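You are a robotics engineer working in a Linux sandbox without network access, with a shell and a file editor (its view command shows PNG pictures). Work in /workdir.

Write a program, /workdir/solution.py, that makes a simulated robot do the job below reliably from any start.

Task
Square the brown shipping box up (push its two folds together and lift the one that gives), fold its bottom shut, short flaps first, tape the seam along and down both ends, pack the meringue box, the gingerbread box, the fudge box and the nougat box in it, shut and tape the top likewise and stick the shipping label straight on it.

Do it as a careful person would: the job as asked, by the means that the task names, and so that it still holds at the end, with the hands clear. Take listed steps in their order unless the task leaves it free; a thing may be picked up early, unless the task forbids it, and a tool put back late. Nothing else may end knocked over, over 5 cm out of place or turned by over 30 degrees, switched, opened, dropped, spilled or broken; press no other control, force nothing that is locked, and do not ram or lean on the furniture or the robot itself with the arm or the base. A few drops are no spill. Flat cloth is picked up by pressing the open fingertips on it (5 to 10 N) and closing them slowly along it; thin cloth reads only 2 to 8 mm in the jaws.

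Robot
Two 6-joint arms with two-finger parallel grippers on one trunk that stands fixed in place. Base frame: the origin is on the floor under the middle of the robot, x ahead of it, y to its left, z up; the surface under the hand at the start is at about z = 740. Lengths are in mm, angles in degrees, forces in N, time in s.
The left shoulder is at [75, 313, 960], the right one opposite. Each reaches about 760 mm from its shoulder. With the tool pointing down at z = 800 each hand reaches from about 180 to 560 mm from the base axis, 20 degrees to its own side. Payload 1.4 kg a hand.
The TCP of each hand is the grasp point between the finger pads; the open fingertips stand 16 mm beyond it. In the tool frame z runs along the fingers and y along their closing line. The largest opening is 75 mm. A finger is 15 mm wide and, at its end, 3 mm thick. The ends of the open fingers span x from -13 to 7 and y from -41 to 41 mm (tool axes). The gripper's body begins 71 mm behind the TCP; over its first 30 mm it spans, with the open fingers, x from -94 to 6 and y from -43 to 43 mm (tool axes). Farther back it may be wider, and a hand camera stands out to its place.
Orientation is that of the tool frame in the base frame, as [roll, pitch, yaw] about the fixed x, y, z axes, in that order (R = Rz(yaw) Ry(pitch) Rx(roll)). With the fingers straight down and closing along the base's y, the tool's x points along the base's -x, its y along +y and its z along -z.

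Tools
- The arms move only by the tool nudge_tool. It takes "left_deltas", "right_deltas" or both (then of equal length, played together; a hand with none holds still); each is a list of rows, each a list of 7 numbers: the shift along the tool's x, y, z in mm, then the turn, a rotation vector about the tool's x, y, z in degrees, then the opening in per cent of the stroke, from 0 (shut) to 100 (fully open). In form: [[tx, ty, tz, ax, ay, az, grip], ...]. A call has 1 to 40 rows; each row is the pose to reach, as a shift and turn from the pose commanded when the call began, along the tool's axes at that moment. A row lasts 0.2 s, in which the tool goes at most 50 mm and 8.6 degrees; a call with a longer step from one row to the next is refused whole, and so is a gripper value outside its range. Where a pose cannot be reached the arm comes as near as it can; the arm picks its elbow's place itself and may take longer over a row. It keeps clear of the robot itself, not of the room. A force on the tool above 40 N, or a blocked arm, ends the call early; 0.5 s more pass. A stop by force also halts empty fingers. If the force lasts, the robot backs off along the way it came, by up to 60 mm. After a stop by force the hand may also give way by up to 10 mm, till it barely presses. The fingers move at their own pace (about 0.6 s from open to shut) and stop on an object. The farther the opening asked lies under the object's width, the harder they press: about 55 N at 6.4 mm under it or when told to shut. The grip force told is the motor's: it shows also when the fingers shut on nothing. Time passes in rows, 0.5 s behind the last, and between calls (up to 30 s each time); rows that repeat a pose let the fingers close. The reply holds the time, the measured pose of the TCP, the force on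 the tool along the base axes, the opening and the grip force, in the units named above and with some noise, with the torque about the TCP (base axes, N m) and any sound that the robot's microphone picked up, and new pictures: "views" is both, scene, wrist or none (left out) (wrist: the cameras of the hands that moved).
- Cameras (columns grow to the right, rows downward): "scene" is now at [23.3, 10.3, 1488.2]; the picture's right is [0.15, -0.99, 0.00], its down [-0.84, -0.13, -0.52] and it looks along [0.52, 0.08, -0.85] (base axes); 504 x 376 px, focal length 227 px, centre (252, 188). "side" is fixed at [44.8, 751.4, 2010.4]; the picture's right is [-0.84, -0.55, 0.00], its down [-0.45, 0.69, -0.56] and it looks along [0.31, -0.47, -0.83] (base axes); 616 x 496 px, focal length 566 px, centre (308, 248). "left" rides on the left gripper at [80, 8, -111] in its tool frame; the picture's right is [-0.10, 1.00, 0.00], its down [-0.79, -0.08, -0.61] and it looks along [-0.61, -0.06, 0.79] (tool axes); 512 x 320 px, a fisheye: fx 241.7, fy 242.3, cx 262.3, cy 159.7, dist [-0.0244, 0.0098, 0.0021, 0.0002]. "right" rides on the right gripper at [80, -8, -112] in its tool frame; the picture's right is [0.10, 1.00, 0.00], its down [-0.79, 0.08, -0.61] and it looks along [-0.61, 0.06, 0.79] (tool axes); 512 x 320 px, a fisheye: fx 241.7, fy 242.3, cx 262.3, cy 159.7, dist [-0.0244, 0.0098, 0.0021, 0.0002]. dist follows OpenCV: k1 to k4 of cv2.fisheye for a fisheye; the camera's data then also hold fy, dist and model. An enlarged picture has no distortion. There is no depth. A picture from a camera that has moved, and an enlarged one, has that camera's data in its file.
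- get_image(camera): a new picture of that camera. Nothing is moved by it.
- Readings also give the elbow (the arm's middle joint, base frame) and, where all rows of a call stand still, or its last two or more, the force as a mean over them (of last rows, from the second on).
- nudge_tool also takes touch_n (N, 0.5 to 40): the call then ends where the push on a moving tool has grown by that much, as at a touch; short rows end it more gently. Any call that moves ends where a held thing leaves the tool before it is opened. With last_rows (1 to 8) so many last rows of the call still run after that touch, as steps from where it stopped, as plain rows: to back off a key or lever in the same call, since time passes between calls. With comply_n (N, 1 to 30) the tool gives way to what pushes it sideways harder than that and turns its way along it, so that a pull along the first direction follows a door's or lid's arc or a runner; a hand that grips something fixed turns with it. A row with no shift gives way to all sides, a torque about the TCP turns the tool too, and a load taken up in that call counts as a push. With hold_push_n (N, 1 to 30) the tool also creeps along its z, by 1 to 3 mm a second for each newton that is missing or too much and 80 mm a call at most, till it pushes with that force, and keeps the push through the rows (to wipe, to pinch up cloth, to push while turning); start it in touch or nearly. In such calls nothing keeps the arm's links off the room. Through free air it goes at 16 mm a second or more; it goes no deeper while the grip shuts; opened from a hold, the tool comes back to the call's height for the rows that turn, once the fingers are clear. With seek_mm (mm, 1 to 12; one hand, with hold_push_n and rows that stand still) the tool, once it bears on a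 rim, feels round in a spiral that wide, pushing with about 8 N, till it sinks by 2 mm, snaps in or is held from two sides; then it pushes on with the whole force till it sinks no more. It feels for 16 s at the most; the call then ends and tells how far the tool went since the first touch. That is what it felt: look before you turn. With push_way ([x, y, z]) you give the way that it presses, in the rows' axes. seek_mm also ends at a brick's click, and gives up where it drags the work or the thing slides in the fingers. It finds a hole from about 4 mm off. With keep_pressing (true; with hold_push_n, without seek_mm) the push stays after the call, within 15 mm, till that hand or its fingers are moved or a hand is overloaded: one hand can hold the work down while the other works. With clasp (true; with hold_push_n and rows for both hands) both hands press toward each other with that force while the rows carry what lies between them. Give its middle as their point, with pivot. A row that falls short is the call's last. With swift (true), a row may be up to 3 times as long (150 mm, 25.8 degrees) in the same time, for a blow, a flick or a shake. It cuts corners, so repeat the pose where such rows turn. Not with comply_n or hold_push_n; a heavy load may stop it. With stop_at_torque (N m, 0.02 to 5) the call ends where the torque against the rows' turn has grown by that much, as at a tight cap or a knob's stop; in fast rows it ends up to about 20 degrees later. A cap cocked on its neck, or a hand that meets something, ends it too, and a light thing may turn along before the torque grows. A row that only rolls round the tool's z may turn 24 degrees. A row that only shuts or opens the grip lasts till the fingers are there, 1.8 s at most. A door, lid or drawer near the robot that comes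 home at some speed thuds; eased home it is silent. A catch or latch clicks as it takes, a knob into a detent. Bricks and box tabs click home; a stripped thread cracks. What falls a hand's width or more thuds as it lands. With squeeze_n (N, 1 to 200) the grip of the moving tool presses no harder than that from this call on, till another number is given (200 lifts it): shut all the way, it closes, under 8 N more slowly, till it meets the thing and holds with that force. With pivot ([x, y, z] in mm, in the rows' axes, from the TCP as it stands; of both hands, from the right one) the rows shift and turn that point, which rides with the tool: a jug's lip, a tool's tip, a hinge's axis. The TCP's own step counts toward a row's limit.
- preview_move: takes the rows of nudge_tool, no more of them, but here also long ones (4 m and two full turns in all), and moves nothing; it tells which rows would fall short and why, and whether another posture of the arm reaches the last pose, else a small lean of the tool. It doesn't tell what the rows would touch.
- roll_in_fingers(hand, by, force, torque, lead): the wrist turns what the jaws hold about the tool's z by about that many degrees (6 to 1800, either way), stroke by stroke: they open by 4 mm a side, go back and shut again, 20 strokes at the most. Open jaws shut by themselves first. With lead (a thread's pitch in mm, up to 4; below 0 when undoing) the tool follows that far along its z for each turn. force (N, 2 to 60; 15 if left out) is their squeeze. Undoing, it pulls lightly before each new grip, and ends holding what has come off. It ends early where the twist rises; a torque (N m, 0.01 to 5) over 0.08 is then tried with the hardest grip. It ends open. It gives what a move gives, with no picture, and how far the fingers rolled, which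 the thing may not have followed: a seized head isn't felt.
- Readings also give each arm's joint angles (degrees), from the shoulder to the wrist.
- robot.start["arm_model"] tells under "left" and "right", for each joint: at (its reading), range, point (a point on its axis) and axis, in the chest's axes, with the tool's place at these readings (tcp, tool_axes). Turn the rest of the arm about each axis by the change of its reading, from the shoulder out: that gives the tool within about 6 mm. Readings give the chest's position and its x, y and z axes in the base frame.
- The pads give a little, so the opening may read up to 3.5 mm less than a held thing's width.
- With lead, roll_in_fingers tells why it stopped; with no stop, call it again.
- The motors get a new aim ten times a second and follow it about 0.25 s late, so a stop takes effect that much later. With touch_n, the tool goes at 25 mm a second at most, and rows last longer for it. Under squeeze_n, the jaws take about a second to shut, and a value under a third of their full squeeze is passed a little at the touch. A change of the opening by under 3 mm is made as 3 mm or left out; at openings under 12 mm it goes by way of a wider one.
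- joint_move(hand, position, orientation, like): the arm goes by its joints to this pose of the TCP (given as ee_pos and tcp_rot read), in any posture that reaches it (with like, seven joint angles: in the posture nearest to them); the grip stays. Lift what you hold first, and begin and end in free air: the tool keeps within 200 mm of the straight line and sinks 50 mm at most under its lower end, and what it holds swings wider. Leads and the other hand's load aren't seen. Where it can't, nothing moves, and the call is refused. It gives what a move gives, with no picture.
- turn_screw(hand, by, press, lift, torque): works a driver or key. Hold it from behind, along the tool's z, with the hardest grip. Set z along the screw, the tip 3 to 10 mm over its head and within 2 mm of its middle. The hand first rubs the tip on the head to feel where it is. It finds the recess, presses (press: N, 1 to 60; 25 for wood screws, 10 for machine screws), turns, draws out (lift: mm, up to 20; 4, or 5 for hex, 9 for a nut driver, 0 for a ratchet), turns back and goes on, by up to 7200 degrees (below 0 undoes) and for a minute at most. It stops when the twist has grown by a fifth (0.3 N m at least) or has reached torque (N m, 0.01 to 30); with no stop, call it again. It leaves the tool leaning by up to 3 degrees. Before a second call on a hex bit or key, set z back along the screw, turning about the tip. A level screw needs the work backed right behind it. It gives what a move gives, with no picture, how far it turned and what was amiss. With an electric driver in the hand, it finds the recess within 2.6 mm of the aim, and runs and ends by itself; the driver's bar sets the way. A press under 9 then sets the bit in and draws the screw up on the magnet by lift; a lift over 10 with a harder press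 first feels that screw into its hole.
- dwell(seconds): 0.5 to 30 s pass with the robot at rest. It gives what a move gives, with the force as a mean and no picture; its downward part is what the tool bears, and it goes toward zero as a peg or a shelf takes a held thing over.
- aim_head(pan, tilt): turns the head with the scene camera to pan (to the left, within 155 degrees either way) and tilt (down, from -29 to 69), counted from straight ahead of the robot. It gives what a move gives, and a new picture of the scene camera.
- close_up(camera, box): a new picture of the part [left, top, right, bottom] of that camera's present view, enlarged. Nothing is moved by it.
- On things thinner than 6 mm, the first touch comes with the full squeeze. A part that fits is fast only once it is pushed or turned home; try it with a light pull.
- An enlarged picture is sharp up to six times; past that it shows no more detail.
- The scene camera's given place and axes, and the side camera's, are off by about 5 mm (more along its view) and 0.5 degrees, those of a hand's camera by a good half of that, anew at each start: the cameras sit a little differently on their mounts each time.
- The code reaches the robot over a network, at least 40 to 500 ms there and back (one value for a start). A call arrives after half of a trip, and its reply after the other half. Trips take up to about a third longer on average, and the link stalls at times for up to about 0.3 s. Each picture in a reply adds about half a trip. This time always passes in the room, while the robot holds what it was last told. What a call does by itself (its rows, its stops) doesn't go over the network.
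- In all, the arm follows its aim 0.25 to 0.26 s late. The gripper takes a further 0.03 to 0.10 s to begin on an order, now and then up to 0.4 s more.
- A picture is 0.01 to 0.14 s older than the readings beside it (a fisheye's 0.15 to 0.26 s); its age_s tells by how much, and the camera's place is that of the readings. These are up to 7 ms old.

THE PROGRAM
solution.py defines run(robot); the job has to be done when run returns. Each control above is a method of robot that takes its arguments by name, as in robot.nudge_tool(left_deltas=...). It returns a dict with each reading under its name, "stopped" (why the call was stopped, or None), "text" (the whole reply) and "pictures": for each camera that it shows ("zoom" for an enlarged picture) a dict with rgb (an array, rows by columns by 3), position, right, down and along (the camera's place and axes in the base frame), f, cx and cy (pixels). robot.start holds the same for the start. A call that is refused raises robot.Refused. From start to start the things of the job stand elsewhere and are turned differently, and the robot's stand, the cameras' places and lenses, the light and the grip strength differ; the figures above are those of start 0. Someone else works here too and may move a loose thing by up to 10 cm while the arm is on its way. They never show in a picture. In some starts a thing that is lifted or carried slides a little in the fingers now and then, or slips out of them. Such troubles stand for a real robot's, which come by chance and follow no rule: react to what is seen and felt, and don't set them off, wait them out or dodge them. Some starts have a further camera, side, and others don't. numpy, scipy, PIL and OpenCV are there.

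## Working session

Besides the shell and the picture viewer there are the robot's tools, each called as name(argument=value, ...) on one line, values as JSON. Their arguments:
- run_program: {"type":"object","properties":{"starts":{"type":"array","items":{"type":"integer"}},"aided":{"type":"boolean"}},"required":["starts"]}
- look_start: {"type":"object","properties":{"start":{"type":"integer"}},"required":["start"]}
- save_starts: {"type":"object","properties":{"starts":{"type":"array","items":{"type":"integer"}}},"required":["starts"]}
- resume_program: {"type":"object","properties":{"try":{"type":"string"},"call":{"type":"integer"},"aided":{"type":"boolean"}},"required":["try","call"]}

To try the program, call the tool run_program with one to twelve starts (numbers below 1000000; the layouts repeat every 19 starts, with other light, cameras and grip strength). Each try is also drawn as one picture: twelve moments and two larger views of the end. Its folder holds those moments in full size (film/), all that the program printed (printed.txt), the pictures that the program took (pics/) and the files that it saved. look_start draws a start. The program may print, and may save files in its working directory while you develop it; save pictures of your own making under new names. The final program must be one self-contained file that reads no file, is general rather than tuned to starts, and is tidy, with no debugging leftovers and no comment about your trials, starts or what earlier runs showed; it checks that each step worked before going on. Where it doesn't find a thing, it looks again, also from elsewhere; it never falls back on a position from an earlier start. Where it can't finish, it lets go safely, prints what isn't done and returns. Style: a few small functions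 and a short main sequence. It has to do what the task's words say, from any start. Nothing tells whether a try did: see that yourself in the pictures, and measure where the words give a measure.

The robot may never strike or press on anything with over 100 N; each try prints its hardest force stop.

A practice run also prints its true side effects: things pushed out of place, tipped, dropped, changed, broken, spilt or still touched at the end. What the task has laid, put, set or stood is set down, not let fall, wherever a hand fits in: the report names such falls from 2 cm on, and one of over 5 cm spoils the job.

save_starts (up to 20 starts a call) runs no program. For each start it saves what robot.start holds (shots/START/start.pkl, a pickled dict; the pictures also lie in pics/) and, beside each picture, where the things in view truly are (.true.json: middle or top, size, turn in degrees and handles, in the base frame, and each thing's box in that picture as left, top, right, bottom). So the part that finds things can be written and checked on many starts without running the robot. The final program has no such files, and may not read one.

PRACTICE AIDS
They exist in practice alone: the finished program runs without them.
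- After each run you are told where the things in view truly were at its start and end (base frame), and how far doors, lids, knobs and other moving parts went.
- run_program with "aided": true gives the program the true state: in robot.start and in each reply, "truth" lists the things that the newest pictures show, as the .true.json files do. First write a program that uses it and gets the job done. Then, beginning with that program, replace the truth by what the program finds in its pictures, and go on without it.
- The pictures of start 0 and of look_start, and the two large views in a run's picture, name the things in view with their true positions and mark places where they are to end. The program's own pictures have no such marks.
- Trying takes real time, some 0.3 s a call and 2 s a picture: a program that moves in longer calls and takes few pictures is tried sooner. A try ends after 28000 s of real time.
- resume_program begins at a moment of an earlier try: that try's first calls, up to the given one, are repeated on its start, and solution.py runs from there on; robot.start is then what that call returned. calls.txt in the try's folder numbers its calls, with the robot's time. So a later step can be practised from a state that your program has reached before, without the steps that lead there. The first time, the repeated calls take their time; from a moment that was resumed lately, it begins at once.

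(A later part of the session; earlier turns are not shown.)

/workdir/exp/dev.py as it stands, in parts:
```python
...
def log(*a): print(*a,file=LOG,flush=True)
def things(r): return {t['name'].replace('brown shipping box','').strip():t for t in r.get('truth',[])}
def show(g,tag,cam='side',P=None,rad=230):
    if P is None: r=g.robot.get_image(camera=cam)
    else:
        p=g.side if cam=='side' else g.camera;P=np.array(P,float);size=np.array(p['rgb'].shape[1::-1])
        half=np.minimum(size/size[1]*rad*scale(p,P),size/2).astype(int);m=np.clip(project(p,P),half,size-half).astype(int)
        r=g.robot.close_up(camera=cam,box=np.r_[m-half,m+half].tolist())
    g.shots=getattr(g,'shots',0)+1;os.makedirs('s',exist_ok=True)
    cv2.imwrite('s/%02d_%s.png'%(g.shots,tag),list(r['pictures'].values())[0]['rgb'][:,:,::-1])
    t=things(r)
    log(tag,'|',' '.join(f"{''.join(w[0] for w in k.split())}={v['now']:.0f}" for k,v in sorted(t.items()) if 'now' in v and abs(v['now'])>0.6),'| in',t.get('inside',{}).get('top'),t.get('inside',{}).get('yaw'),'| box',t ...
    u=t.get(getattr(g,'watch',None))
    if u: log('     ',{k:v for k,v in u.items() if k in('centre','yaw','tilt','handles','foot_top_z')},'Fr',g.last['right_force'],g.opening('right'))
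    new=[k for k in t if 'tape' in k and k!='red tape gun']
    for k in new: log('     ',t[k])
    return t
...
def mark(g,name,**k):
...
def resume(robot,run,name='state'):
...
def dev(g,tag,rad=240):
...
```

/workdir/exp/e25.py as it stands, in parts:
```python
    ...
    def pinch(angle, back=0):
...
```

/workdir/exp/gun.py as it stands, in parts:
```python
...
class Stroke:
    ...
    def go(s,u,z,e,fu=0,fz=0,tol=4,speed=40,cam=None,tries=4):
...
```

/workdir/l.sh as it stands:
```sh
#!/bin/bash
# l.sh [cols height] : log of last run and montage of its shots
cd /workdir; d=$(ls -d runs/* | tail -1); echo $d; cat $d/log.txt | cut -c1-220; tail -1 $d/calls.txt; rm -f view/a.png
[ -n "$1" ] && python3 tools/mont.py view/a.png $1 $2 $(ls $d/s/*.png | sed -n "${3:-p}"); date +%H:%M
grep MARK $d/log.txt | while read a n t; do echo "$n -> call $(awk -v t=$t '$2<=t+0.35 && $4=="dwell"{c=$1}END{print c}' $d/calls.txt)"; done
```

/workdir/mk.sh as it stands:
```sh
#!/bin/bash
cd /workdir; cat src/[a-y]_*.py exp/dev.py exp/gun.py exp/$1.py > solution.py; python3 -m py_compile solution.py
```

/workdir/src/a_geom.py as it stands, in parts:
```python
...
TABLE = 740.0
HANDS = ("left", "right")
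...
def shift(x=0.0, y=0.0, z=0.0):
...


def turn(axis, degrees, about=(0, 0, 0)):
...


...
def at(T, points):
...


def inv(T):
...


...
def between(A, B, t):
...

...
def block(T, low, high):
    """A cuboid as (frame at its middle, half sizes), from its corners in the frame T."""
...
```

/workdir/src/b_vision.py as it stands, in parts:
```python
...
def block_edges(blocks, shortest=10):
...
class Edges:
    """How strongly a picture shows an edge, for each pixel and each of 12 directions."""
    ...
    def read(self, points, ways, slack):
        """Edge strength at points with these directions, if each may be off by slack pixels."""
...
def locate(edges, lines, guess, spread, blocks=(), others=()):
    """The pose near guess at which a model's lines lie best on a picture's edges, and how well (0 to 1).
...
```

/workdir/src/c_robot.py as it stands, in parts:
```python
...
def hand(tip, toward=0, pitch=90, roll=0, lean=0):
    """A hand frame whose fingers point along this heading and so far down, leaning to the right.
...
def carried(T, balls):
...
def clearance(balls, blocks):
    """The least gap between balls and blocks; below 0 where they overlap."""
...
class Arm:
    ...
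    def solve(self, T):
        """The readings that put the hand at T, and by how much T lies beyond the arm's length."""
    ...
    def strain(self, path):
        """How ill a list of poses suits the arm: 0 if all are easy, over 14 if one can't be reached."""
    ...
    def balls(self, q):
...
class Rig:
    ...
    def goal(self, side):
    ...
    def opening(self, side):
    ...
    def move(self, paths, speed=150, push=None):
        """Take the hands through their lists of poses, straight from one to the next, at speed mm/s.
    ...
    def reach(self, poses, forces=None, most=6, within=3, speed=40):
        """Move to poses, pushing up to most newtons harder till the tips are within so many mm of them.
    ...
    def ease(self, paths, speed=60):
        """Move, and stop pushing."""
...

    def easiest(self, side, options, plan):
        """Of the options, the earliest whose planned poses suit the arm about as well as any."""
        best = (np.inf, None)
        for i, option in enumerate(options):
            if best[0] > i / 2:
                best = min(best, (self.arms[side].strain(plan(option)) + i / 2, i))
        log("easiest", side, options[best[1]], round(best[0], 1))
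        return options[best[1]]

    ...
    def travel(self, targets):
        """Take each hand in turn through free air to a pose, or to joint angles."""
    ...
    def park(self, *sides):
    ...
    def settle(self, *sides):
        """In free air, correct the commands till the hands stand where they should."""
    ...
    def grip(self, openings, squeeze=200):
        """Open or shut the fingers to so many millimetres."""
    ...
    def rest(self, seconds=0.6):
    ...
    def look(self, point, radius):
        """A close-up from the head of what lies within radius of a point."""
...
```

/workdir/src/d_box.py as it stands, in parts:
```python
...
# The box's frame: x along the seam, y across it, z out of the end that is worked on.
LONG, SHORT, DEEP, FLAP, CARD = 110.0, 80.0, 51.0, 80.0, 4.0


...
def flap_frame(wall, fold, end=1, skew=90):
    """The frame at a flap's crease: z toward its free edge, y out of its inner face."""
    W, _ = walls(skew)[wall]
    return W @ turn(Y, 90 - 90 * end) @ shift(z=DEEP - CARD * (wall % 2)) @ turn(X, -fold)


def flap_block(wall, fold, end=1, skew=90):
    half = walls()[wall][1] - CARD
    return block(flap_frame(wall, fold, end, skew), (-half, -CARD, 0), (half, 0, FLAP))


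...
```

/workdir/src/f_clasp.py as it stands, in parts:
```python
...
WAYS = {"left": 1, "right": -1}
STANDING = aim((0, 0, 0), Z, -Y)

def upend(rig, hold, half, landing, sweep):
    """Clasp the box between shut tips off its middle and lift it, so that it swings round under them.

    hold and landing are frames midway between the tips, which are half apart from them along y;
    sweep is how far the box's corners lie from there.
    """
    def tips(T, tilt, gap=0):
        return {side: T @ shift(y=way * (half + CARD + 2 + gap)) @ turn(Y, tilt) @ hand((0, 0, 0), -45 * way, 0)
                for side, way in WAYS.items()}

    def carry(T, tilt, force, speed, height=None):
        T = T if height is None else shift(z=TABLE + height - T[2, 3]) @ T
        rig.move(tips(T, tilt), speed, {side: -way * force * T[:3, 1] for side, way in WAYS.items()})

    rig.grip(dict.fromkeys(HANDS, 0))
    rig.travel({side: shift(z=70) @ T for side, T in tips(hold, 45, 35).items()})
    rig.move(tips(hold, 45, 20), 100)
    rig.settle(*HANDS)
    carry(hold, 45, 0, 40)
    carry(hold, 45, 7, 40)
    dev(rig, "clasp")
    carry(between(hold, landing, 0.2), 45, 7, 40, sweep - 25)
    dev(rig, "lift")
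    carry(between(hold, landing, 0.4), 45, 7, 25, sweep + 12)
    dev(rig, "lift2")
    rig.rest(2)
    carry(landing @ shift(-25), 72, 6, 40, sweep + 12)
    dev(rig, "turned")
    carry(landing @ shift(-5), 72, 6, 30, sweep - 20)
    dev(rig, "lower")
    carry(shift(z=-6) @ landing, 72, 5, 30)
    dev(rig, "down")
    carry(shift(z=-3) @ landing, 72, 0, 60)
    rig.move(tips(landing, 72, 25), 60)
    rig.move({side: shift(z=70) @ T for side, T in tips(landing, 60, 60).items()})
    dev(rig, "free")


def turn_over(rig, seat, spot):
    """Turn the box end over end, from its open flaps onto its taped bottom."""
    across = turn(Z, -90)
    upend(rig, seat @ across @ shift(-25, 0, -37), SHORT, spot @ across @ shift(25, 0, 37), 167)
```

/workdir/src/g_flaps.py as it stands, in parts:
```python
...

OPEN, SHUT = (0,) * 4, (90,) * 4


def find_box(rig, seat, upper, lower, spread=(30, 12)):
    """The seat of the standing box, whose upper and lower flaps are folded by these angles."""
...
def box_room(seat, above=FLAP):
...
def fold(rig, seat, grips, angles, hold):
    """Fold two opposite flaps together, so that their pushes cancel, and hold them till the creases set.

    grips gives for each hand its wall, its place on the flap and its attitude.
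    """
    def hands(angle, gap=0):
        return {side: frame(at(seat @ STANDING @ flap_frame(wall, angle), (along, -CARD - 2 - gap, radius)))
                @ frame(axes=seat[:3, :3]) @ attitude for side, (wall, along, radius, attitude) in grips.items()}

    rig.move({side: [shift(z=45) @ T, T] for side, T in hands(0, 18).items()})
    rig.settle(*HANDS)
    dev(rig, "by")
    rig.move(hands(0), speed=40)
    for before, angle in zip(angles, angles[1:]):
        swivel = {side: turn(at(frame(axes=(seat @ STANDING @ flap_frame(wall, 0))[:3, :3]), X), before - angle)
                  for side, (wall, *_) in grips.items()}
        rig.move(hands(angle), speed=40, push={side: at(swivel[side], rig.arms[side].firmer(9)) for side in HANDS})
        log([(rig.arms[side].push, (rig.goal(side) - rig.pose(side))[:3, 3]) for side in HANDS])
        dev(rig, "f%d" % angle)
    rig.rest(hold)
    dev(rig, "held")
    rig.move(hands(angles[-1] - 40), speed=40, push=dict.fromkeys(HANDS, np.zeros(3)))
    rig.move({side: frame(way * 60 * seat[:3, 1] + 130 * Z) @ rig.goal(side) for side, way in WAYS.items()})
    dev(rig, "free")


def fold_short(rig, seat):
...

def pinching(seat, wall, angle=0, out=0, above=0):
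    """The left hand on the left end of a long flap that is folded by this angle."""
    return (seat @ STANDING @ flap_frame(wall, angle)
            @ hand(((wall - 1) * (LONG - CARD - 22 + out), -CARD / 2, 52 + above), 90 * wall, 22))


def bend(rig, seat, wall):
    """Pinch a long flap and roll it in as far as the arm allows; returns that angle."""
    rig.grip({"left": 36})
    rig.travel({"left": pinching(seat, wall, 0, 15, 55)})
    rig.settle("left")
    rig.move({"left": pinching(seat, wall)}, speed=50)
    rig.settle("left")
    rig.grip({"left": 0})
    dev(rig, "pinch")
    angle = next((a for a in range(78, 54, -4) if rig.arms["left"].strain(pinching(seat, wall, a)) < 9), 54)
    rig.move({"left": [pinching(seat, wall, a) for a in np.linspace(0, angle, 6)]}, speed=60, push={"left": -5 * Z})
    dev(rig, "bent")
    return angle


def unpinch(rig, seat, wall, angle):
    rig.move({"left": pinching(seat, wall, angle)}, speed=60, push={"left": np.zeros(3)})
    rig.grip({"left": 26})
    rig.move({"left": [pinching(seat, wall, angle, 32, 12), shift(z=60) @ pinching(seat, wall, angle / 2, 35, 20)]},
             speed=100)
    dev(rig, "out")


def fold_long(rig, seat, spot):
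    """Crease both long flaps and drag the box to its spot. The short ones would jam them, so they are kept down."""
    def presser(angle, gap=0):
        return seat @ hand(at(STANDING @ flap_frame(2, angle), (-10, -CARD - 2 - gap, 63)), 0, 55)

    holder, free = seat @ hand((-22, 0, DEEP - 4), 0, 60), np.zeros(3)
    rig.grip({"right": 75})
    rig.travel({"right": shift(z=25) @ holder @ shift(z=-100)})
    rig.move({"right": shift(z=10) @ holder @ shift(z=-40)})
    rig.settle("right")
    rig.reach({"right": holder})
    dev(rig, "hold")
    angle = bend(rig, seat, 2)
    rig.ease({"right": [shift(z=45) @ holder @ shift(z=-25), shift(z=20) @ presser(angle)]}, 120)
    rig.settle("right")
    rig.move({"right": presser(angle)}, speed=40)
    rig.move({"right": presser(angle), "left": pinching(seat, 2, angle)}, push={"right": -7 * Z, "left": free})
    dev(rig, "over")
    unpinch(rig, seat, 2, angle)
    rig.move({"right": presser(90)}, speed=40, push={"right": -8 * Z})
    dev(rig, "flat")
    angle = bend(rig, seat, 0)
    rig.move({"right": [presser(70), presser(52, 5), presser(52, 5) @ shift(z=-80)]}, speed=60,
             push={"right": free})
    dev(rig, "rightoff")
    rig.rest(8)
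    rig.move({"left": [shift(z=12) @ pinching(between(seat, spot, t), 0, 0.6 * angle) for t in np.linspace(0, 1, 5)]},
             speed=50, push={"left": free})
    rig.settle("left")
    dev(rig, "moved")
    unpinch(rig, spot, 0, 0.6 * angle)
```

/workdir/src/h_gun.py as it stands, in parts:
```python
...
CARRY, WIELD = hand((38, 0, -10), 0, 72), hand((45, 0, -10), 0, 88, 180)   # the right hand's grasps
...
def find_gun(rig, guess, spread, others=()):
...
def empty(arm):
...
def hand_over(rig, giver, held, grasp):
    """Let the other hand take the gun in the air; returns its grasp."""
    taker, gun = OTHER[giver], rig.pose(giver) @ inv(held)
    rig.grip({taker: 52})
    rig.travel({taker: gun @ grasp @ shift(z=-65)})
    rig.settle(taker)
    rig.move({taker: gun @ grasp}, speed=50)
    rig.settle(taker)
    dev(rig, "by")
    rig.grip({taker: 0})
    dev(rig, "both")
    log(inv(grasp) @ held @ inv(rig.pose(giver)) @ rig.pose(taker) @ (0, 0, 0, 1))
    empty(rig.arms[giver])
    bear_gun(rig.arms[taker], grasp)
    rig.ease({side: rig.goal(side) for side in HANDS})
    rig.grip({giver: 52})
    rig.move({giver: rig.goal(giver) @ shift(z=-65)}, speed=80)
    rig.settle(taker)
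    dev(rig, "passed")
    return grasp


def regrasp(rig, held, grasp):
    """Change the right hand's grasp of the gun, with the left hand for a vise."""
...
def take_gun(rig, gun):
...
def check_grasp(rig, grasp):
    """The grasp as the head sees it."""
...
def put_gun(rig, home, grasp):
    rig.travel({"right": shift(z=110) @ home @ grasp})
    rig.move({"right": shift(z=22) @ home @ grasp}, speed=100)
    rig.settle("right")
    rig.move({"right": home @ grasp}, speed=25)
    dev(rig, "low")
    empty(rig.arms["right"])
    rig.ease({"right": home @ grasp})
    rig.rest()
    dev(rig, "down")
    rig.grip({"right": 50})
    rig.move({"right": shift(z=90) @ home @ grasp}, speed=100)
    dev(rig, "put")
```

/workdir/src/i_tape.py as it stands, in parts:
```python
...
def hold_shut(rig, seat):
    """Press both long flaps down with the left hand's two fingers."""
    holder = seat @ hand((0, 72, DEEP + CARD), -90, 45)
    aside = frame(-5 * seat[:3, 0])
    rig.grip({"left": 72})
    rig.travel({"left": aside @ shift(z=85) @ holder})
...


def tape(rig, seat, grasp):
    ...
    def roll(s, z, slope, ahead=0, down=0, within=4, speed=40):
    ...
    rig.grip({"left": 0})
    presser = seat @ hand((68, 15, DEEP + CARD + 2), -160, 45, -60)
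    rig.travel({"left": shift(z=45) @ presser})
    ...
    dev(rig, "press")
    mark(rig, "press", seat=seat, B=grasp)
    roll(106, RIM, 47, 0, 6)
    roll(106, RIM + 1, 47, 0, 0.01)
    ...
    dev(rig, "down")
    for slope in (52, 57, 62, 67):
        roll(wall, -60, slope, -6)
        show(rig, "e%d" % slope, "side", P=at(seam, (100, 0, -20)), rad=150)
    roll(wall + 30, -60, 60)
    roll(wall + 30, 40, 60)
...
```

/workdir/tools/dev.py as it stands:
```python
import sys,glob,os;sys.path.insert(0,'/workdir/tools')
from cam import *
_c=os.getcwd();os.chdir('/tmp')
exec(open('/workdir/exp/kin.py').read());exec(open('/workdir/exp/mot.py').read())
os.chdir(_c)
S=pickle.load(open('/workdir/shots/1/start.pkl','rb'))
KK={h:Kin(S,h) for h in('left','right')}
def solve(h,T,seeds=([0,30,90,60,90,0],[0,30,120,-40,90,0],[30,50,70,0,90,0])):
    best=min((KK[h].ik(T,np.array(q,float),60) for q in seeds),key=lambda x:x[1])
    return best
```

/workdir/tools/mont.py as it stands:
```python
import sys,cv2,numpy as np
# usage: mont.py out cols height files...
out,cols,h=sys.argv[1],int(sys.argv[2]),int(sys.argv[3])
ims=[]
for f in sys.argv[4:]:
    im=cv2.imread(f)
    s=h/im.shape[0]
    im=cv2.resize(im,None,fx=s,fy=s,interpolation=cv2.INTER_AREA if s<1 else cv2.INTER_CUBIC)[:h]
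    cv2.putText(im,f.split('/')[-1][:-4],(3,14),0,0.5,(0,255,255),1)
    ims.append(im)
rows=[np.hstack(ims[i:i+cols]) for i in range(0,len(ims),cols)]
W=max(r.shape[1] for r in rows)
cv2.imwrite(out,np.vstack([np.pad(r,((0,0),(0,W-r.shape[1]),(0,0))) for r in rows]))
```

```bash
cd /workdir && python3 - <<'E'
def sub(p,*pairs):
    s=open(p).read()
    for a,b in zip(pairs[::2],pairs[1::2]):
        assert a in s,(p,a)
        s=s.replace(a,b)
    open(p,'w').write(s)
open('tools/sub.py','w').write('''def sub(p,*pairs):
    p='/workdir/'+p;s=open(p).read()
    for a,b in zip(pairs[::2],pairs[1::2]):
        assert a in s,(p,a)
        s=s.replace(a,b)
    open(p,'w').write(s)
''')
sub('src/d_box.py','110.0, 80.0, 51.0, 80.0, 4.0\n','110.0, 80.0, 50.5, 80.5, 4.0\nLID = DEEP + CARD / 2                                 # how far a shut end lies from the middle\n',
 'shift(z=DEEP - CARD * (wall % 2))','shift(0, -CARD / 2, DEEP - CARD * (wall % 2))','(-half, -CARD, 0), (half, 0, FLAP)','(-half, -CARD / 2, 0), (half, CARD / 2, FLAP)')
sub('src/i_tape.py','DEEP + CARD + 2','LID + 2','DEEP + CARD','LID','-60','-66','-160, 45, -66','-160, 45, -60',
 '''    for slope in (52, 57, 62, 67):
        roll(wall, -66, slope, -6)
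        show(rig, "e%d" % slope, "side", P=at(seam, (100, 0, -20)), rad=150)
''','''    for slope in (53, 59):
        roll(wall, -66, slope, -6)
''','    mark(rig, "press", seat=seat, B=grasp)\n','')
sub('src/f_clasp.py','def upend(rig, hold, half, landing, sweep):','def upend(rig, hold, half, landing, sweep, roll):',
 "sweep is how far the box's corners lie from there.","sweep is how far the box's corners lie from there, and roll how far it rolls on over the edge that lands first.",
 '''    carry(between(hold, landing, 0.2), 45, 7, 40, sweep - 25)
    dev(rig, "lift")
    carry(between(hold, landing, 0.4), 45, 7, 25, sweep + 12)
    dev(rig, "lift2")
    rig.rest(2)
    carry(landing @ shift(-25), 72, 6, 40, sweep + 12)
    dev(rig, "turned")
    carry(landing @ shift(-5), 72, 6, 30, sweep - 20)
''','''    above = landing @ shift(-roll)
    carry(between(hold, above, 0.3), 45, 7, 40, sweep - 25)
    dev(rig, "lift")
    carry(between(hold, above, 0.6), 45, 7, 25, sweep + 12)
    dev(rig, "lift2")
    rig.rest(2)
    carry(above, 72, 6, 40, sweep + 12)
    dev(rig, "turned")
    carry(between(above, landing, 0.2), 72, 6, 30, sweep - 3)
    carry(landing, 72, 6, 30, sweep - 3 - roll / 3)
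''','shift(25, 0, 37), 167)','shift(25, 0, 37), 167, 75)')
sub('src/c_robot.py','''    def easiest(self, side, options, plan):
        """Of the options, the earliest whose planned poses suit the arm about as well as any."""
        best = (np.inf, None)
        for i, option in enumerate(options):
            if best[0] > i / 2:
                best = min(best, (self.arms[side].strain(plan(option)) + i / 2, i))
''','''    def easiest(self, side, options, plan, blocks=()):
        """Of the options, the earliest whose planned poses suit the arm and clear the blocks about as well as any."""
        arm, best = self.arms[side], (np.inf, None)
        for i, option in enumerate(options):
            if best[0] > i / 2:
                gap = min(clearance(arm.balls(arm.solve(T)[0]), blocks) for T in plan(option))
                best = min(best, (arm.strain(plan(option)) + 2 * max(12 - gap, 0) + i / 2, i))
''')
sub('src/g_flaps.py','(along, -CARD - 2 - gap, radius)','(along, -CARD - gap, radius)','(-10, -CARD - 2 - gap, 63)','(-10, -CARD - gap, 63)',
 '-CARD / 2, 52 + above), 90 * wall, 22))','0, 52 + above), 90 * wall, 45 if wall else 22))',
 '''    rig.move({side: [shift(z=45) @ T, T] for side, T in hands(0, 18).items()})
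''','''    rig.grip(dict.fromkeys(HANDS, 0))
    rig.travel({side: shift(z=55) @ T for side, T in hands(0, 18).items()})
    rig.move(hands(0, 18), 100)
''',
 '''def bend(rig, seat, wall):
    """Pinch a long flap and roll it in as far as the arm allows; returns that angle."""
    rig.grip({"left": 36})''','''def pinch(rig, seat, wall):
    rig.grip({"left": 36})''','''    dev(rig, "pinch")
''','''    dev(rig, "pinch")


def bend(rig, seat, wall):
    """Pinch a long flap and roll it in as far as the arm allows; returns that angle."""
    pinch(rig, seat, wall)
''','''def fold_long(''','''def drag(rig, seat, spot, angle):
    """Drag the box to a spot by its pinched near flap, and let go."""
    rig.ease({"left": [shift(z=8) @ pinching(between(seat, spot, t), 0, angle) for t in np.linspace(0, 1, 5)]}, 50)
    rig.reach({"left": pinching(spot, 0, angle)}, most=4)
    dev(rig, "moved")
    unpinch(rig, spot, 0, angle)


def fold_long(''','''    rig.move({"left": [shift(z=12) @ pinching(between(seat, spot, t), 0, 0.6 * angle) for t in np.linspace(0, 1, 5)]},
             speed=50, push={"left": free})
    rig.settle("left")
    dev(rig, "moved")
    unpinch(rig, spot, 0, 0.6 * angle)''','''    drag(rig, seat, spot, 0.6 * angle)
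''','''    rig.move({"left": pinching(seat, wall, angle)}, speed=60, push={"left": np.zeros(3)})
''','''    rig.ease({"left": pinching(seat, wall, angle)})
''')
E
cat > src/j_pack.py <<'E'

# ---------------------------------------------------------------- packing

# For each sweet box its size, the hand that packs it, and how far to the side of the seam it goes.
SWEETS = {"meringue box": ((100, 50, 42), "left", 29), "gingerbread box": ((105, 48, 34), "left", -29),
          "fudge box": ((75, 45, 30), "right", 28), "nougat box": ((80, 40, 28), "right", -28)}
FLOOR, BRIM = 2 * CARD - LID, DEEP + FLAP              # heights in the seat of the open box


def sweet_block(T, size):
    return block(T, (-size[0] / 2, -size[1] / 2, 0), (size[0] / 2, size[1] / 2, size[2]))


def take_sweet(rig, name, place):
    """Pick a sweet box up from its place on the table; returns the grasp."""
    size, side, _ = SWEETS[name]
    grasp = lambda pitch: hand((size[0] / 2 - 34, 0, max(size[2] - 19, 12)), 0, pitch)
    rig.grip({side: size[1] + 24})
    pitch, way = rig.easiest(side, [(pitch, way) for pitch in (57, 63, 51, 70, 45, 78, 39) for way in (0, 180)],
                             lambda o: [shift(z=z) @ place @ turn(Z, o[1]) @ grasp(o[0]) for z in (0, 90)],
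                             [b for other, b in rig.things.items() if other != name])
    T = place @ turn(Z, way) @ grasp(pitch)
    rig.travel({side: shift(z=90) @ T})
    rig.move({side: shift(z=32) @ T})
    rig.settle(side)
    rig.move({side: T}, 50)
    rig.settle(side)
    rig.grip({side: 0}, squeeze=22)
    rig.rest()
    dev(rig, "grip %.1f" % rig.opening(side))
    rig.things.pop(name)
    rig.arms[side].held = carried(inv(grasp(pitch)), np.array([(x, 0, size[2] / 2, 30) for x in (-28, 0, 28)]))
    rig.move({side: shift(z=90) @ T}, 100)
    return grasp(pitch)


def stow(rig, name, grasp, seat):
    """Set a held sweet box down in the far half of the box; the slanting hand only just fits in."""
    size, side, row = SWEETS[name]
    base, arm = seat @ turn(Z, -90 * WAYS[side]), rig.arms[side]
    pitch = np.clip(-np.degrees(np.arcsin(grasp[2, 2])), 53, 63)
    ends = at(hand((0, 0, 0), 0, pitch) @ inv(grasp), [(-size[0] / 2, 0, 0), (size[0] / 2, 0, 0)])

    def pose(height, back=0, slant=0):
        T = base @ hand((68 - 1.1 * (pitch - 57) - back, row, height - ends[:, 2].min()), 0, pitch)
        return turn(np.cross(T[:3, 3] - arm.pivots[0], Z) * (1, 1, 0) / 450, slant, T[:3, 3]) @ T

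    slant = rig.easiest(side, (0, 5, 10, 15, 20), lambda slant: [pose(BRIM + 20, 20, slant)])
    way = [pose(BRIM + 20, 20, slant), pose(BRIM - 45, 4, slant / 3), pose(BRIM - 110), pose(FLOOR + 12)]
    rig.travel({side: way[0]})
    rig.settle(side)
    dev(rig, "over")
    for T in way[1:]:
        rig.move({side: T}, 60)
        rig.settle(side)
        dev(rig, "in")
    rig.move({side: pose(FLOOR - 2)}, 25)
    rig.rest()
    dev(rig, "down")
    rig.grip({side: size[1] + 9})
    empty(arm)
    rig.move({side: way[2::-1]}, 80)
    dev(rig, "out")
E
cat > exp/e40.py <<'E'
def run(robot):
    g,k=resume(robot,'077_start1','over');g.cam='scene';g.focus=np.array([420,10,860.])
    seat=find_box(g,shift(z=-2.5)@k['seat'],OPEN,SHUT);P=shift(400,15,TABLE+LID)@turn(Z,15)
    pinch(g,seat,0);drag(g,seat,P,0);g.things['box']=box_room(P);g.park()
    seat=find_box(g,P,OPEN,SHUT);g.things['box']=box_room(seat)
    I={'meringue box':(409,338,-168),'gingerbread box':(401,509,-46),'fudge box':(491,-370,93),'nougat box':(379,-408,130)}
    I={n:shift(x-14,y-4,TABLE)@turn(Z,a) for n,(x,y,a) in I.items()}
    for n in I:
        sz=SWEETS[n][0];B=[sweet_block(np.eye(4),sz)]
        T,f=locate(Edges(g.look(I[n][:3,3],100)),block_edges(B),I[n],(15,15,0,0,0,8),B);log(n,T[:3,3]-I[n][:3,3],f);I[n]=T
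        g.things[n]=sweet_block(T,sz)
    mark(g,'P',seat=seat,home=k['home'],I=I)
    for n in I:
        g.watch=n;G=take_sweet(g,n,I[n]);stow(g,n,G,seat);g.park(SWEETS[n][1]);dev(g,'packed')
    g.watch=None;seat=find_box(g,seat,OPEN,SHUT);mark(g,'packed',seat=seat,home=k['home'])
E
./mk.sh e40
```

```text
(no output)
```

resume_program(try="077_start1", call=565, aided=true)

```text
start 1: the program ran to its end; ended at 1439 s after 207 calls; force stops 0; side effects: none; picture: runs/078_start1/film.png
truly, at the start (base frame, mm): meringue box middle [409.0, 337.0, 761.0], turned -169.0 degrees; brown shipping box inside top [433.0, 180.0, 823.0], turned -90.0 degrees; gingerbread box middle [401.0, 509.0, 757.0], turned -46.0 degrees; fudge box middle [491.0, -370.0, 755.0], turned 93.0 degrees; nougat box middle [379.0, -408.0, 754.0], turned 130.0 degrees; shipping label middle [583.0, 400.0, 815.0], turned -90.0 degrees; short toadstool stem middle [448.0, -570.0, 777.0], turned -90.0 degrees; tall toadstool stem middle [498.0, -620.0, 788.0], turned -90.0 degrees; chocolate fir middle [548.0, -570.0, 795.0], turned -90.0 degrees; red tape gun middle [486.0, -204.0, 769.0], turned -2.0 degrees; short toadstool stem middle [448.0, -670.0, 777.0], turned -90.0 degrees; chocolate fir middle [548.0, -620.0, 795.0], turned -90.0 degrees; cake pillar middle [598.0, -570.0, 801.0], turned -90.0 degrees; drying block middle [523.0, -645.0, 754.0], turned -90.0 degrees; chocolate fir middle [548.0, -670.0, 795.0], turned -90.0 degrees; cake pillar middle [598.0, -620.0, 801.0], turned -90.0 degrees
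truly, at the end (base frame, mm): brown shipping box middle [336.0, 31.0, 792.0], turned 102.0 degrees; meringue box middle [463.0, 9.0, 769.0], turned 100.0 degrees; brown shipping box inside top [416.0, 48.0, 748.0], turned 102.0 degrees; gingerbread box middle [400.0, -4.0, 764.0], turned -77.0 degrees; fudge box middle [374.0, 112.0, 762.0], turned -78.0 degrees; nougat box middle [430.0, 117.0, 762.0], turned -77.0 degrees; shipping label middle [583.0, 400.0, 815.0], turned -90.0 degrees; short toadstool stem middle [448.0, -570.0, 777.0], turned -90.0 degrees; short toadstool stem middle [448.0, -670.0, 777.0], turned -90.0 degrees; tall toadstool stem middle [498.0, -620.0, 788.0], turned -90.0 degrees; chocolate fir middle [548.0, -570.0, 795.0], turned -90.0 degrees; brown shipping box right top flap middle [392.0, 157.0, 880.0], turned to 1.1 degrees (shut 90.0, open 0.0); chocolate fir middle [548.0, -620.0, 795.0], turned -90.0 degrees; drying block middle [523.0, -645.0, 754.0], turned -90.0 degrees; chocolate fir middle [548.0, -670.0, 795.0], turned -90.0 degrees; cake pillar middle [598.0, -570.0, 801.0], turned -90.0 degrees
truly, parts that move: brown shipping box front bottom flap turns from 90 (shut) to 0 (open) degrees: 90.1 at the start, 89.8 to 90.1 on the way, 89.8 at the end; brown shipping box right bottom flap turns from 90 (shut) to 0 (open) degrees: 89.9 at the start, 89.7 to 89.9 on the way, 89.7 at the end; brown shipping box right wall turns from 90 (shut) to 0 (open) degrees: 89.5 at the start, 89.5 to 89.5 on the way, 89.5 at the end; brown shipping box back bottom flap turns from 90 (shut) to 0 (open) degrees: 90.2 at the start, 89.7 to 90.2 on the way, 89.7 at the end; brown shipping box left bottom flap turns from 90 (shut) to 0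 (open) degrees: 89.9 at the start, 89.7 to 89.9 on the way, 89.7 at the end; brown shipping box front top flap turns from 90 (shut) to 0 (open) degrees: 0.5 at the start, -1.6 to 0.9 on the way, -1.3 at the end; brown shipping box right top flap turns from 90 (shut) to 0 (open) degrees: 0.3 at the start, 0.1 to 15.6 on the way, 1.1 at the end; brown shipping box left wall turns from 90 (shut) to 0 (open) degrees: 89.5 at the start, 89.5 to 89.5 on the way, 89.5 at the end
```

```bash
cd /workdir && ./l.sh 8 190 | sed 's/bbf=90//;s/fbf=90//;s/lbf=90//;s/rbf=90//;s/ [blr]w=90//g;s/| box [^|]*//'
```

```text
runs/078_start1
box 90 [474.    6.6 792.5] 67.2 0.5
box 86 [470.3   8.  792.5] 67.1 0.4
box 94 [477.9   4.7 792.5] 67.6 0.42
STOP stopped in row 2 (left hand): the arm was blocked (hand on something outside); the commanded pose is now the measured one []
pinch |  btf=1  ftf=1   rtf=2 | in None None | tips [375.3 -43.6 920.8] [ 253.8 -499.5 1005.7]
moved |  btf=1   rtf=2 | in [444.0, 26.0, 758.0] 105.0 | tips [312.   69.3 915.3] [ 253.5 -499.3 1005.2]
out |  btf=1  ftf=-1  rtf=1 | in [418.0, 47.0, 748.0] 103.0 | tips [292.7 107.5 978.4] [ 253.5 -499.3 1005.2]
box 90 [405.   44.2 792.5] 12.5 0.51
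box 86 [402.6  40.6 792.5] 17.3 0.38
box 94 [406.   44.5 792.5] 9.6 0.41
meringue box [ 2.1 -1.   0. ] 0.86659944
gingerbread box [ 3.1 -0.8  0. ] 0.83290285
fudge box [-1.7  1.6  0. ] 0.8834931
nougat box [-0.3  2.   0. ] 0.9690013
MARK P 1147.9
easiest left (57, 180) 0.5
grip 49.0 |  btf=1   rtf=1 | in [418.0, 47.0, 748.0] 103.0 | tips [415.  335.3 763.8] [ 253.5 -499.2 1005.7]
      {'centre': [409.0, 337.0, 761.0], 'yaw': -169.0, 'tilt': 0, 'foot_top_z': [740.0, 782.0]} Fr [0.8, 0.4, -0.2] 0.0
easiest left 0 0.0
over |  btf=1 ftf=-1  rtf=1 | in [418.0, 47.0, 748.0] 103.0 | tips [442.9   2.5 964.3] [ 253.5 -499.2 1005.7]
      {'centre': [450.0, 27.0, 960.0], 'yaw': 102.0, 'tilt': 1, 'foot_top_z': [938.0, 983.0]} Fr [0.6, -0.3, 0.7] 0.0
in |  btf=1  ftf=-1  rtf=1 | in [418.0, 47.0, 748.0] 103.0 | tips [447.1 -11.3 899.9] [ 253.5 -499.2 1005.7]
      {'centre': [455.0, 13.0, 896.0], 'yaw': 102.0, 'tilt': 2, 'foot_top_z': [873.0, 918.0]} Fr [-0.3, -0.2, 0.3] 0.0
in |   ftf=-1   | in [418.0, 47.0, 748.0] 103.0 | tips [448.2 -16.1 836.9] [ 253.2 -499.4 1005.7]
      {'centre': [457.0, 9.0, 833.0], 'yaw': 102.0, 'tilt': 1, 'foot_top_z': [811.0, 856.0]} Fr [0.3, 0.2, -0.4] 0.0
in |   ftf=-1   | in [418.0, 47.0, 748.0] 103.0 | tips [447.1 -16.  781.1] [ 253.2 -499.4 1005.7]
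      {'centre': [457.0, 9.0, 776.0], 'yaw': 102.0, 'tilt': 2, 'foot_top_z': [754.0, 799.0]} Fr [1.6, -0.3, -0.5] 0.0
down |   ftf=-1   | in [418.0, 47.0, 748.0] 103.0 | tips [448.9 -18.3 773.1] [ 253.2 -499.4 1005.7]
      {'centre': [459.0, 7.0, 770.0], 'yaw': 102.0, 'tilt': 1, 'foot_top_z': [748.0, 792.0]} Fr [0.5, -0.6, -0.3] 0.0
out |  ftf=-1  rtf=1 | in [423.0, 48.0, 748.0] 103.0 | tips [447.1  -0.9 960.2] [ 253.2 -499.4 1005.7]
      {'centre': [461.0, 8.0, 768.0], 'yaw': 103.0, 'tilt': 0, 'foot_top_z': [747.0, 790.0]} Fr [0.2, 0.3, 0.2] 0.0
packed | rtf=1 | in [423.0, 48.0, 748.0] 103.0 | tips [258.1 474.4 999.4] [ 253.2 -499.4 1005.7]
      {'centre': [461.0, 8.0, 768.0], 'yaw': 103.0, 'tilt': 0, 'foot_top_z': [747.0, 790.0]} Fr [0.4, -0.1, 0.2] 0.0
easiest left (57, 0) 0.0
grip 47.9 |  rtf=1 | in [423.0, 48.0, 748.0] 103.0 | tips [403.1 489.1 756.1] [ 253.2 -499.4 1005.7]
      {'centre': [401.0, 508.0, 757.0], 'yaw': -47.0, 'tilt': 0, 'foot_top_z': [740.0, 774.0]} Fr [-0.2, 0.1, -0.6] 0.0
easiest left 0 0.0
over |  ftf=-1  rtf=1 | in [423.0, 48.0, 748.0] 103.0 | tips [387.8  -9.4 957.7] [ 253.2 -499.4 1005.7]
      {'centre': [394.0, 12.0, 958.0], 'yaw': -78.0, 'tilt': 1, 'foot_top_z': [940.0, 976.0]} Fr [0.0, 0.1, -0.9] 0.0
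in |   ftf=-1  rtf=1 | in [423.0, 48.0, 748.0] 103.0 | tips [391.5 -24.8 894.1] [ 253.2 -499.4 1005.7]
      {'centre': [399.0, -2.0, 895.0], 'yaw': -78.0, 'tilt': 1, 'foot_top_z': [877.0, 914.0]} Fr [0.3, -0.2, 0.2] 0.0
in |   ftf=-2   | in [421.0, 47.0, 748.0] 103.0 | tips [389.6 -26.8 826.2] [ 253.2 -499.4 1005.7]
      {'centre': [399.0, -3.0, 827.0], 'yaw': -77.0, 'tilt': 2, 'foot_top_z': [809.0, 846.0]} Fr [0.4, 0.1, -0.3] 0.0
in |   ftf=-1   | in [419.0, 47.0, 748.0] 102.0 | tips [392.  -27.3 774.8] [ 253.2 -499.4 1005.7]
      {'centre': [401.0, -4.0, 775.0], 'yaw': -77.0, 'tilt': 1, 'foot_top_z': [757.0, 794.0]} Fr [0.5, 1.0, -0.9] 0.0
down |   ftf=-1   | in [419.0, 47.0, 748.0] 103.0 | tips [393.6 -29.  764.7] [ 253.2 -499.4 1005.7]
      {'centre': [403.0, -6.0, 766.0], 'yaw': -78.0, 'tilt': 1, 'foot_top_z': [747.0, 784.0]} Fr [-0.4, 0.2, 0.0] 0.0
out |  ftf=-1  rtf=1 | in [418.0, 46.0, 748.0] 102.0 | tips [390.3 -13.3 956.6] [ 253.2 -499.4 1005.7]
      {'centre': [402.0, -6.0, 764.0], 'yaw': -77.0, 'tilt': 0, 'foot_top_z': [747.0, 782.0]} Fr [0.1, -1.4, -0.1] 0.0
packed | rtf=1 | in [418.0, 46.0, 748.0] 102.0 | tips [ 257.6  475.8 1001.6] [ 253.2 -499.4 1005.7]
      {'centre': [402.0, -6.0, 764.0], 'yaw': -77.0, 'tilt': 0, 'foot_top_z': [747.0, 782.0]} Fr [-0.4, -0.8, -0.5] 0.0
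easiest right (57, 180) 0.5
grip 44.8 | | in [418.0, 46.0, 748.0] 102.0 | tips [ 254.4  474.1 1000.8] [ 476.5 -377.   750.3]
      {'centre': [490.0, -370.0, 755.0], 'yaw': 93.0, 'tilt': 0, 'foot_top_z': [740.0, 770.0]} Fr [-0.2, 1.3, 3.8] 44.8
easiest right 5 0.5
over |  ftf=-1  rtf=1 | in [418.0, 46.0, 748.0] 102.0 | tips [ 253.9  474.  1000.8] [367.5  84.5 953.4]
      {'centre': [378.0, 90.0, 956.0], 'yaw': -78.0, 'tilt': 6, 'foot_top_z': [937.0, 974.0]} Fr [7.5, 6.3, 1.4] 44.8
in |   ftf=-1  rtf=1 | in [418.0, 46.0, 748.0] 102.0 | tips [ 253.9  474.  1000.8] [364.  101.7 890.7]
      {'centre': [376.0, 107.0, 893.0], 'yaw': -78.0, 'tilt': 3, 'foot_top_z': [877.0, 909.0]} Fr [-1.5, -3.5, -0.3] 44.8
in |   ftf=-1   rtf=1 | in [418.0, 46.0, 748.0] 102.0 | tips [ 253.6  473.7 1000.3] [363.6 105.4 824.5]
      {'centre': [377.0, 111.0, 827.0], 'yaw': -78.0, 'tilt': 2, 'foot_top_z': [811.0, 844.0]} Fr [-0.7, -1.8, 2.1] 44.8
in |   ftf=-1   rtf=1 | in [417.0, 48.0, 748.0] 102.0 | tips [ 253.6  473.7 1000.7] [362.7 104.  771.4]
      {'centre': [374.0, 110.0, 774.0], 'yaw': -78.0, 'tilt': 1, 'foot_top_z': [758.0, 789.0]} Fr [-4.3, -3.4, -2.5] 44.8
down |   ftf=-1   rtf=1 | in [417.0, 48.0, 748.0] 102.0 | tips [ 253.6  473.7 1000.7] [363.5 104.9 761.3]
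      {'centre': [375.0, 111.0, 764.0], 'yaw': -78.0, 'tilt': 1, 'foot_top_z': [748.0, 779.0]} Fr [-0.2, 1.0, 2.8] 44.8
out |  ftf=-1  rtf=1 | in [416.0, 48.0, 748.0] 102.0 | tips [ 252.7  473.4 1000.3] [369.9  88.5 948.6]
      {'centre': [374.0, 112.0, 762.0], 'yaw': -78.0, 'tilt': 0, 'foot_top_z': [747.0, 778.0]} Fr [-1.5, 0.4, -3.7] 53.8
packed | rtf=1 | in [416.0, 48.0, 748.0] 102.0 | tips [ 252.6  473.4 1000.8] [ 250.5 -491.3  992. ]
      {'centre': [374.0, 112.0, 762.0], 'yaw': -78.0, 'tilt': 0, 'foot_top_z': [747.0, 778.0]} Fr [3.6, -3.3, 3.0] 53.8
easiest right (57, 180) 0.5
grip 39.8 |  | in [416.0, 48.0, 748.0] 102.0 | tips [ 252.1  473.3 1000.7] [ 369.5 -414.8  752.4]
      {'centre': [381.0, -406.0, 754.0], 'yaw': 130.0, 'tilt': 0, 'foot_top_z': [740.0, 768.0]} Fr [-4.4, 0.2, 2.0] 39.8
easiest right 10 1.0
over |  ftf=-1  rtf=1 | in [416.0, 48.0, 748.0] 102.0 | tips [ 252.1  473.2 1000.7] [422.3  99.3 958.5]
      {'centre': [435.0, 98.0, 960.0], 'yaw': -77.0, 'tilt': 14, 'foot_top_z': [937.0, 982.0]} Fr [-9.4, -8.6, -4.8] 39.8
in |   ftf=-1  rtf=1 | in [416.0, 48.0, 748.0] 102.0 | tips [ 251.7  472.9 1001.2] [419.6 112.5 888.4]
      {'centre': [429.0, 112.0, 889.0], 'yaw': -77.0, 'tilt': 6, 'foot_top_z': [872.0, 907.0]} Fr [-3.2, -2.6, 0.8] 39.8
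in |   ftf=-1   rtf=1 | in [416.0, 48.0, 748.0] 102.0 | tips [ 251.7  472.9 1001.2] [411.4 110.3 813.7]
      {'centre': [421.0, 110.0, 815.0], 'yaw': -77.0, 'tilt': 1, 'foot_top_z': [801.0, 830.0]} Fr [-2.9, -1.9, -3.6] 39.8
in |   ftf=-1   rtf=1 | in [416.0, 48.0, 748.0] 102.0 | tips [ 251.7  472.9 1001.2] [417.2 116.5 771.8]
      {'centre': [428.0, 116.0, 773.0], 'yaw': -77.0, 'tilt': 2, 'foot_top_z': [759.0, 788.0]} Fr [-13.3, -11.6, 0.3] 39.8
down |   ftf=-1   rtf=1 | in [416.0, 48.0, 748.0] 102.0 | tips [ 251.7  472.9 1001.2] [417.1 116.4 760.2]
      {'centre': [430.0, 117.0, 762.0], 'yaw': -77.0, 'tilt': 2, 'foot_top_z': [748.0, 777.0]} Fr [0.9, -0.2, 3.9] 39.8
out |  ftf=-1  rtf=1 | in [416.0, 48.0, 748.0] 102.0 | tips [ 251.7  472.9 1001.2] [417.2  97.  939.8]
      {'centre': [430.0, 117.0, 762.0], 'yaw': -77.0, 'tilt': 0, 'foot_top_z': [747.0, 776.0]} Fr [9.8, 8.6, 3.5] 48.7
packed | rtf=1 | in [416.0, 48.0, 748.0] 102.0 | tips [ 251.5  473.  1001.6] [ 247.  -487.2  984.1]
      {'centre': [430.0, 117.0, 762.0], 'yaw': -77.0, 'tilt': 0, 'foot_top_z': [747.0, 776.0]} Fr [5.4, -4.4, 4.0] 48.7
box 90 [403.5  45.  792.5] 12.0 0.5
box 86 [401.2  41.4 792.5] 16.7 0.41
box 94 [405.8  46.1 792.5] 8.7 0.42
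MARK packed 1439.3
772 1439.3 s dwell
12:25
P -> call 596
packed -> call 772[ WARN:0@0.034] global loadsave.cpp:275 findDecoder imread_('runs/078_start1/s/04_grip'): can't open/read file: check file path/integrity
Traceback (most recent call last):
  File "/workdir/tools/mont.py", line 7, in <module>
    s=h/im.shape[0]
        ^^^^^^^^
AttributeError: 'NoneType' object has no attribute 'shape'
```

View /workdir/view/a.png

```text
The path /workdir/view/a.png does not exist. Please provide a valid path.
```

```bash
cd /workdir && sed -i "s|'s/%02d_%s.png'%(g.shots,tag)|'s/%02d_%s.png'%(g.shots,tag.split()[0])|" exp/dev.py && cd runs/078_start1/s && python3 /workdir/tools/mont.py /workdir/view/a.png 4 300 01* 02* 05* 06* 08* 21* 25* 35*; ls | wc -l
```

```text
35
```

View /workdir/view/a.png

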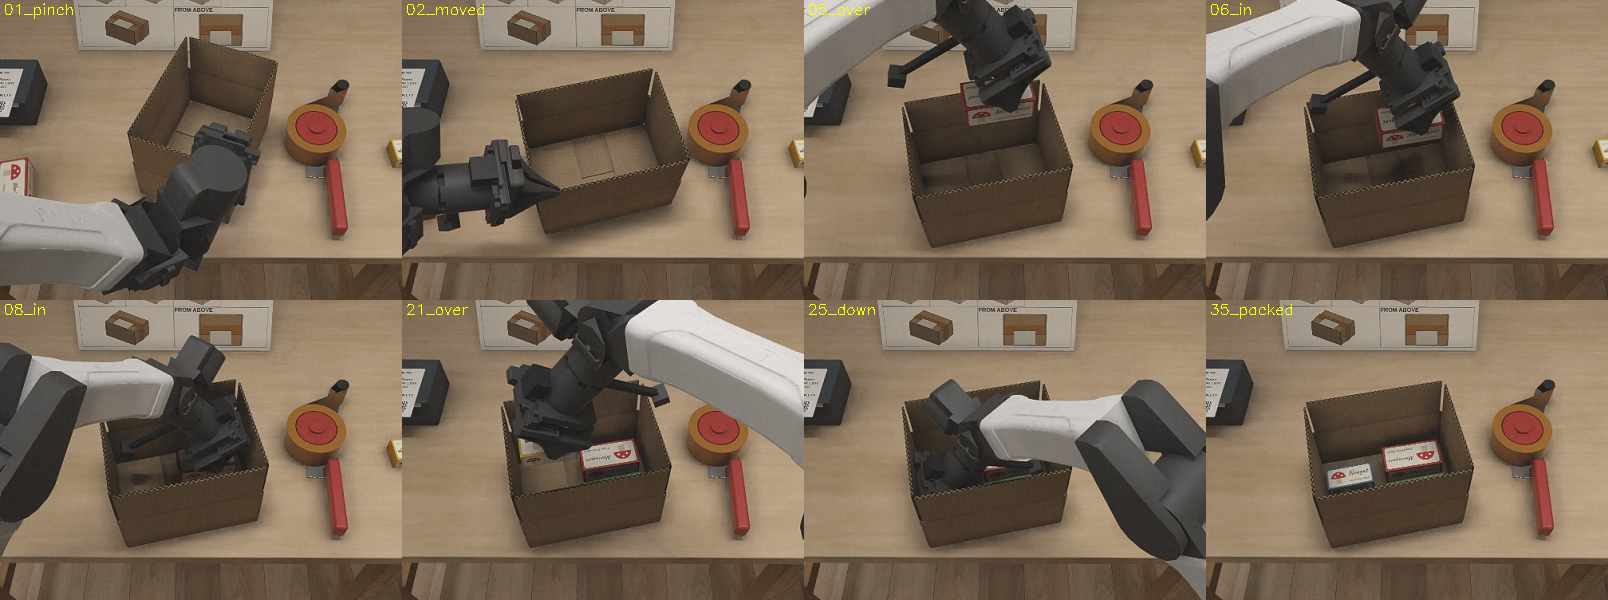

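```bash
cd /workdir && python3 - <<'E'
exec(open('tools/sub.py').read())
s=open('src/g_flaps.py').read()
a=s.index('def pinching(');b=s.index('def fold_long(')
s=s[:a]+'''def pinching(seat, pinch, angle=0, out=0, above=0):
    """The left hand on a long flap that is folded by this angle."""
    wall, along, pitch = pinch
    return seat @ STANDING @ flap_frame(wall, angle) @ hand(((wall - 1) * (along + out), 0, 52 + above), 90 * wall, pitch)


def take_flap(rig, seat, pinch):
    rig.grip({"left": 36})
    rig.travel({"left": pinching(seat, pinch, 0, 15, 55)})
    rig.settle("left")
    rig.move({"left": pinching(seat, pinch)}, speed=50)
    rig.settle("left")
    rig.grip({"left": 0})
    dev(rig, "pinch")


def bend(rig, seat, pinch):
    """Take a long flap and roll it in as far as the arm allows; returns that angle."""
    take_flap(rig, seat, pinch)
    angle = next((a for a in range(78, 54, -4) if rig.arms["left"].strain(pinching(seat, pinch, a)) < 9), 54)
    rig.move({"left": [pinching(seat, pinch, a) for a in np.linspace(0, angle, 6)]}, speed=60, push={"left": -5 * Z})
    dev(rig, "bent")
    return angle


def leave_flap(rig, seat, pinch, angle):
    rig.ease({"left": pinching(seat, pinch, angle)})
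    rig.grip({"left": 26})
    off = pinching(seat, pinch, angle, 32, 12) if angle else pinching(seat, pinch, 0, 10, 25)
    rig.move({"left": [off, shift(z=55) @ pinching(seat, pinch, angle / 2, 35, 20)]}, speed=100)
    dev(rig, "out")


def drag(rig, seat, spot, pinch, angle):
    """Drag the box to a spot by its pinched flap, and let go."""
    rig.ease({"left": [shift(z=8) @ pinching(between(seat, spot, t), pinch, angle) for t in np.linspace(0, 1, 5)]}, 50)
    rig.reach({"left": pinching(spot, pinch, angle)}, most=4)
    dev(rig, "moved")
    leave_flap(rig, spot, pinch, angle)


'''+s[b:]
open('src/g_flaps.py','w').write(s)
sub('src/g_flaps.py','bend(rig, seat, 2)','bend(rig, seat, FAR)','bend(rig, seat, 0)','bend(rig, seat, NEAR)','pinching(seat, 2, angle)','pinching(seat, FAR, angle)','unpinch(rig, seat, 2, angle)','leave_flap(rig, seat, FAR, angle)','drag(rig, seat, spot, 0.6','drag(rig, seat, spot, NEAR, 0.6',
'OPEN, SHUT = (0,) * 4, (90,) * 4\n','OPEN, SHUT = (0,) * 4, (90,) * 4\nFAR, NEAR, UPRIGHT = (2, 84, 45), (0, 84, 22), (0, 25, 62)   # pinches: the wall, how far left of its middle, how steep\n',
'''        log([(rig.arms[side].push, (rig.goal(side) - rig.pose(side))[:3, 3]) for side in HANDS])
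        dev(rig, "f%d" % angle)
''','''        if angle in (30, 90, 120): dev(rig, "f%d" % angle)
''')
sub('src/h_gun.py','    dev(rig, "by")\n','','    dev(rig, "both")\n','','    dev(rig, "passed")\n','','    dev(rig, "low")\n','','    dev(rig, "down")\n','')
sub('exp/dev.py',"if 'now' in v and abs(v['now'])>0.6","if 'now' in v and abs(v['now']-(90 if 'wall' in k or ('bottom' in k and getattr(g,'top',0)) else 0))>1.6","'| box',t.get('',{}).get('centre'),t.get('',{}).get('tilt'),","")
E
cat > exp/e41.py <<'E'
def run(robot):
    g,k=resume(robot,'078_start1','packed');g.cam='scene';g.focus=np.array([420,20,860.]);g.top=1
    seat=k['seat'];g.things['box']=box_room(seat)
    fold_short(g,seat);g.park()
    seat=find_box(g,seat,(0,80,0,80),SHUT);mark(g,'short',seat=seat,home=k['home'])
    spot=shift(440,18,seat[2,3])@turn(Z,67)
    fold_long(g,seat,spot);g.things['box']=box_room(spot,60)
    g.park();dev(g,'end')
    seat=find_box(g,spot,(43,88,53,88),SHUT);g.things['box']=box_room(seat,60);mark(g,'long',seat=seat,home=k['home'])
    G=find_gun(g,k['home'],(30,30,0,0,0,15))
    take_gun(g,G)
    B=check_grasp(g,regrasp(g,CARRY,WIELD));mark(g,'wield',seat=seat,B=B,home=k['home'])
    tape(g,seat,B)
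    B=check_grasp(g,regrasp(g,B,CARRY));put_gun(g,k['home'],B);g.park()
    seat=find_box(g,seat,SHUT,SHUT);g.things['box']=box_room(seat,CARD)
    show(g,'end','scene',P=seat[:3,3],rad=130);show(g,'endS','side',P=seat[:3,3],rad=130)
    mark(g,'taped',seat=seat)
E
./mk.sh e41
```

```text
(no output)
```

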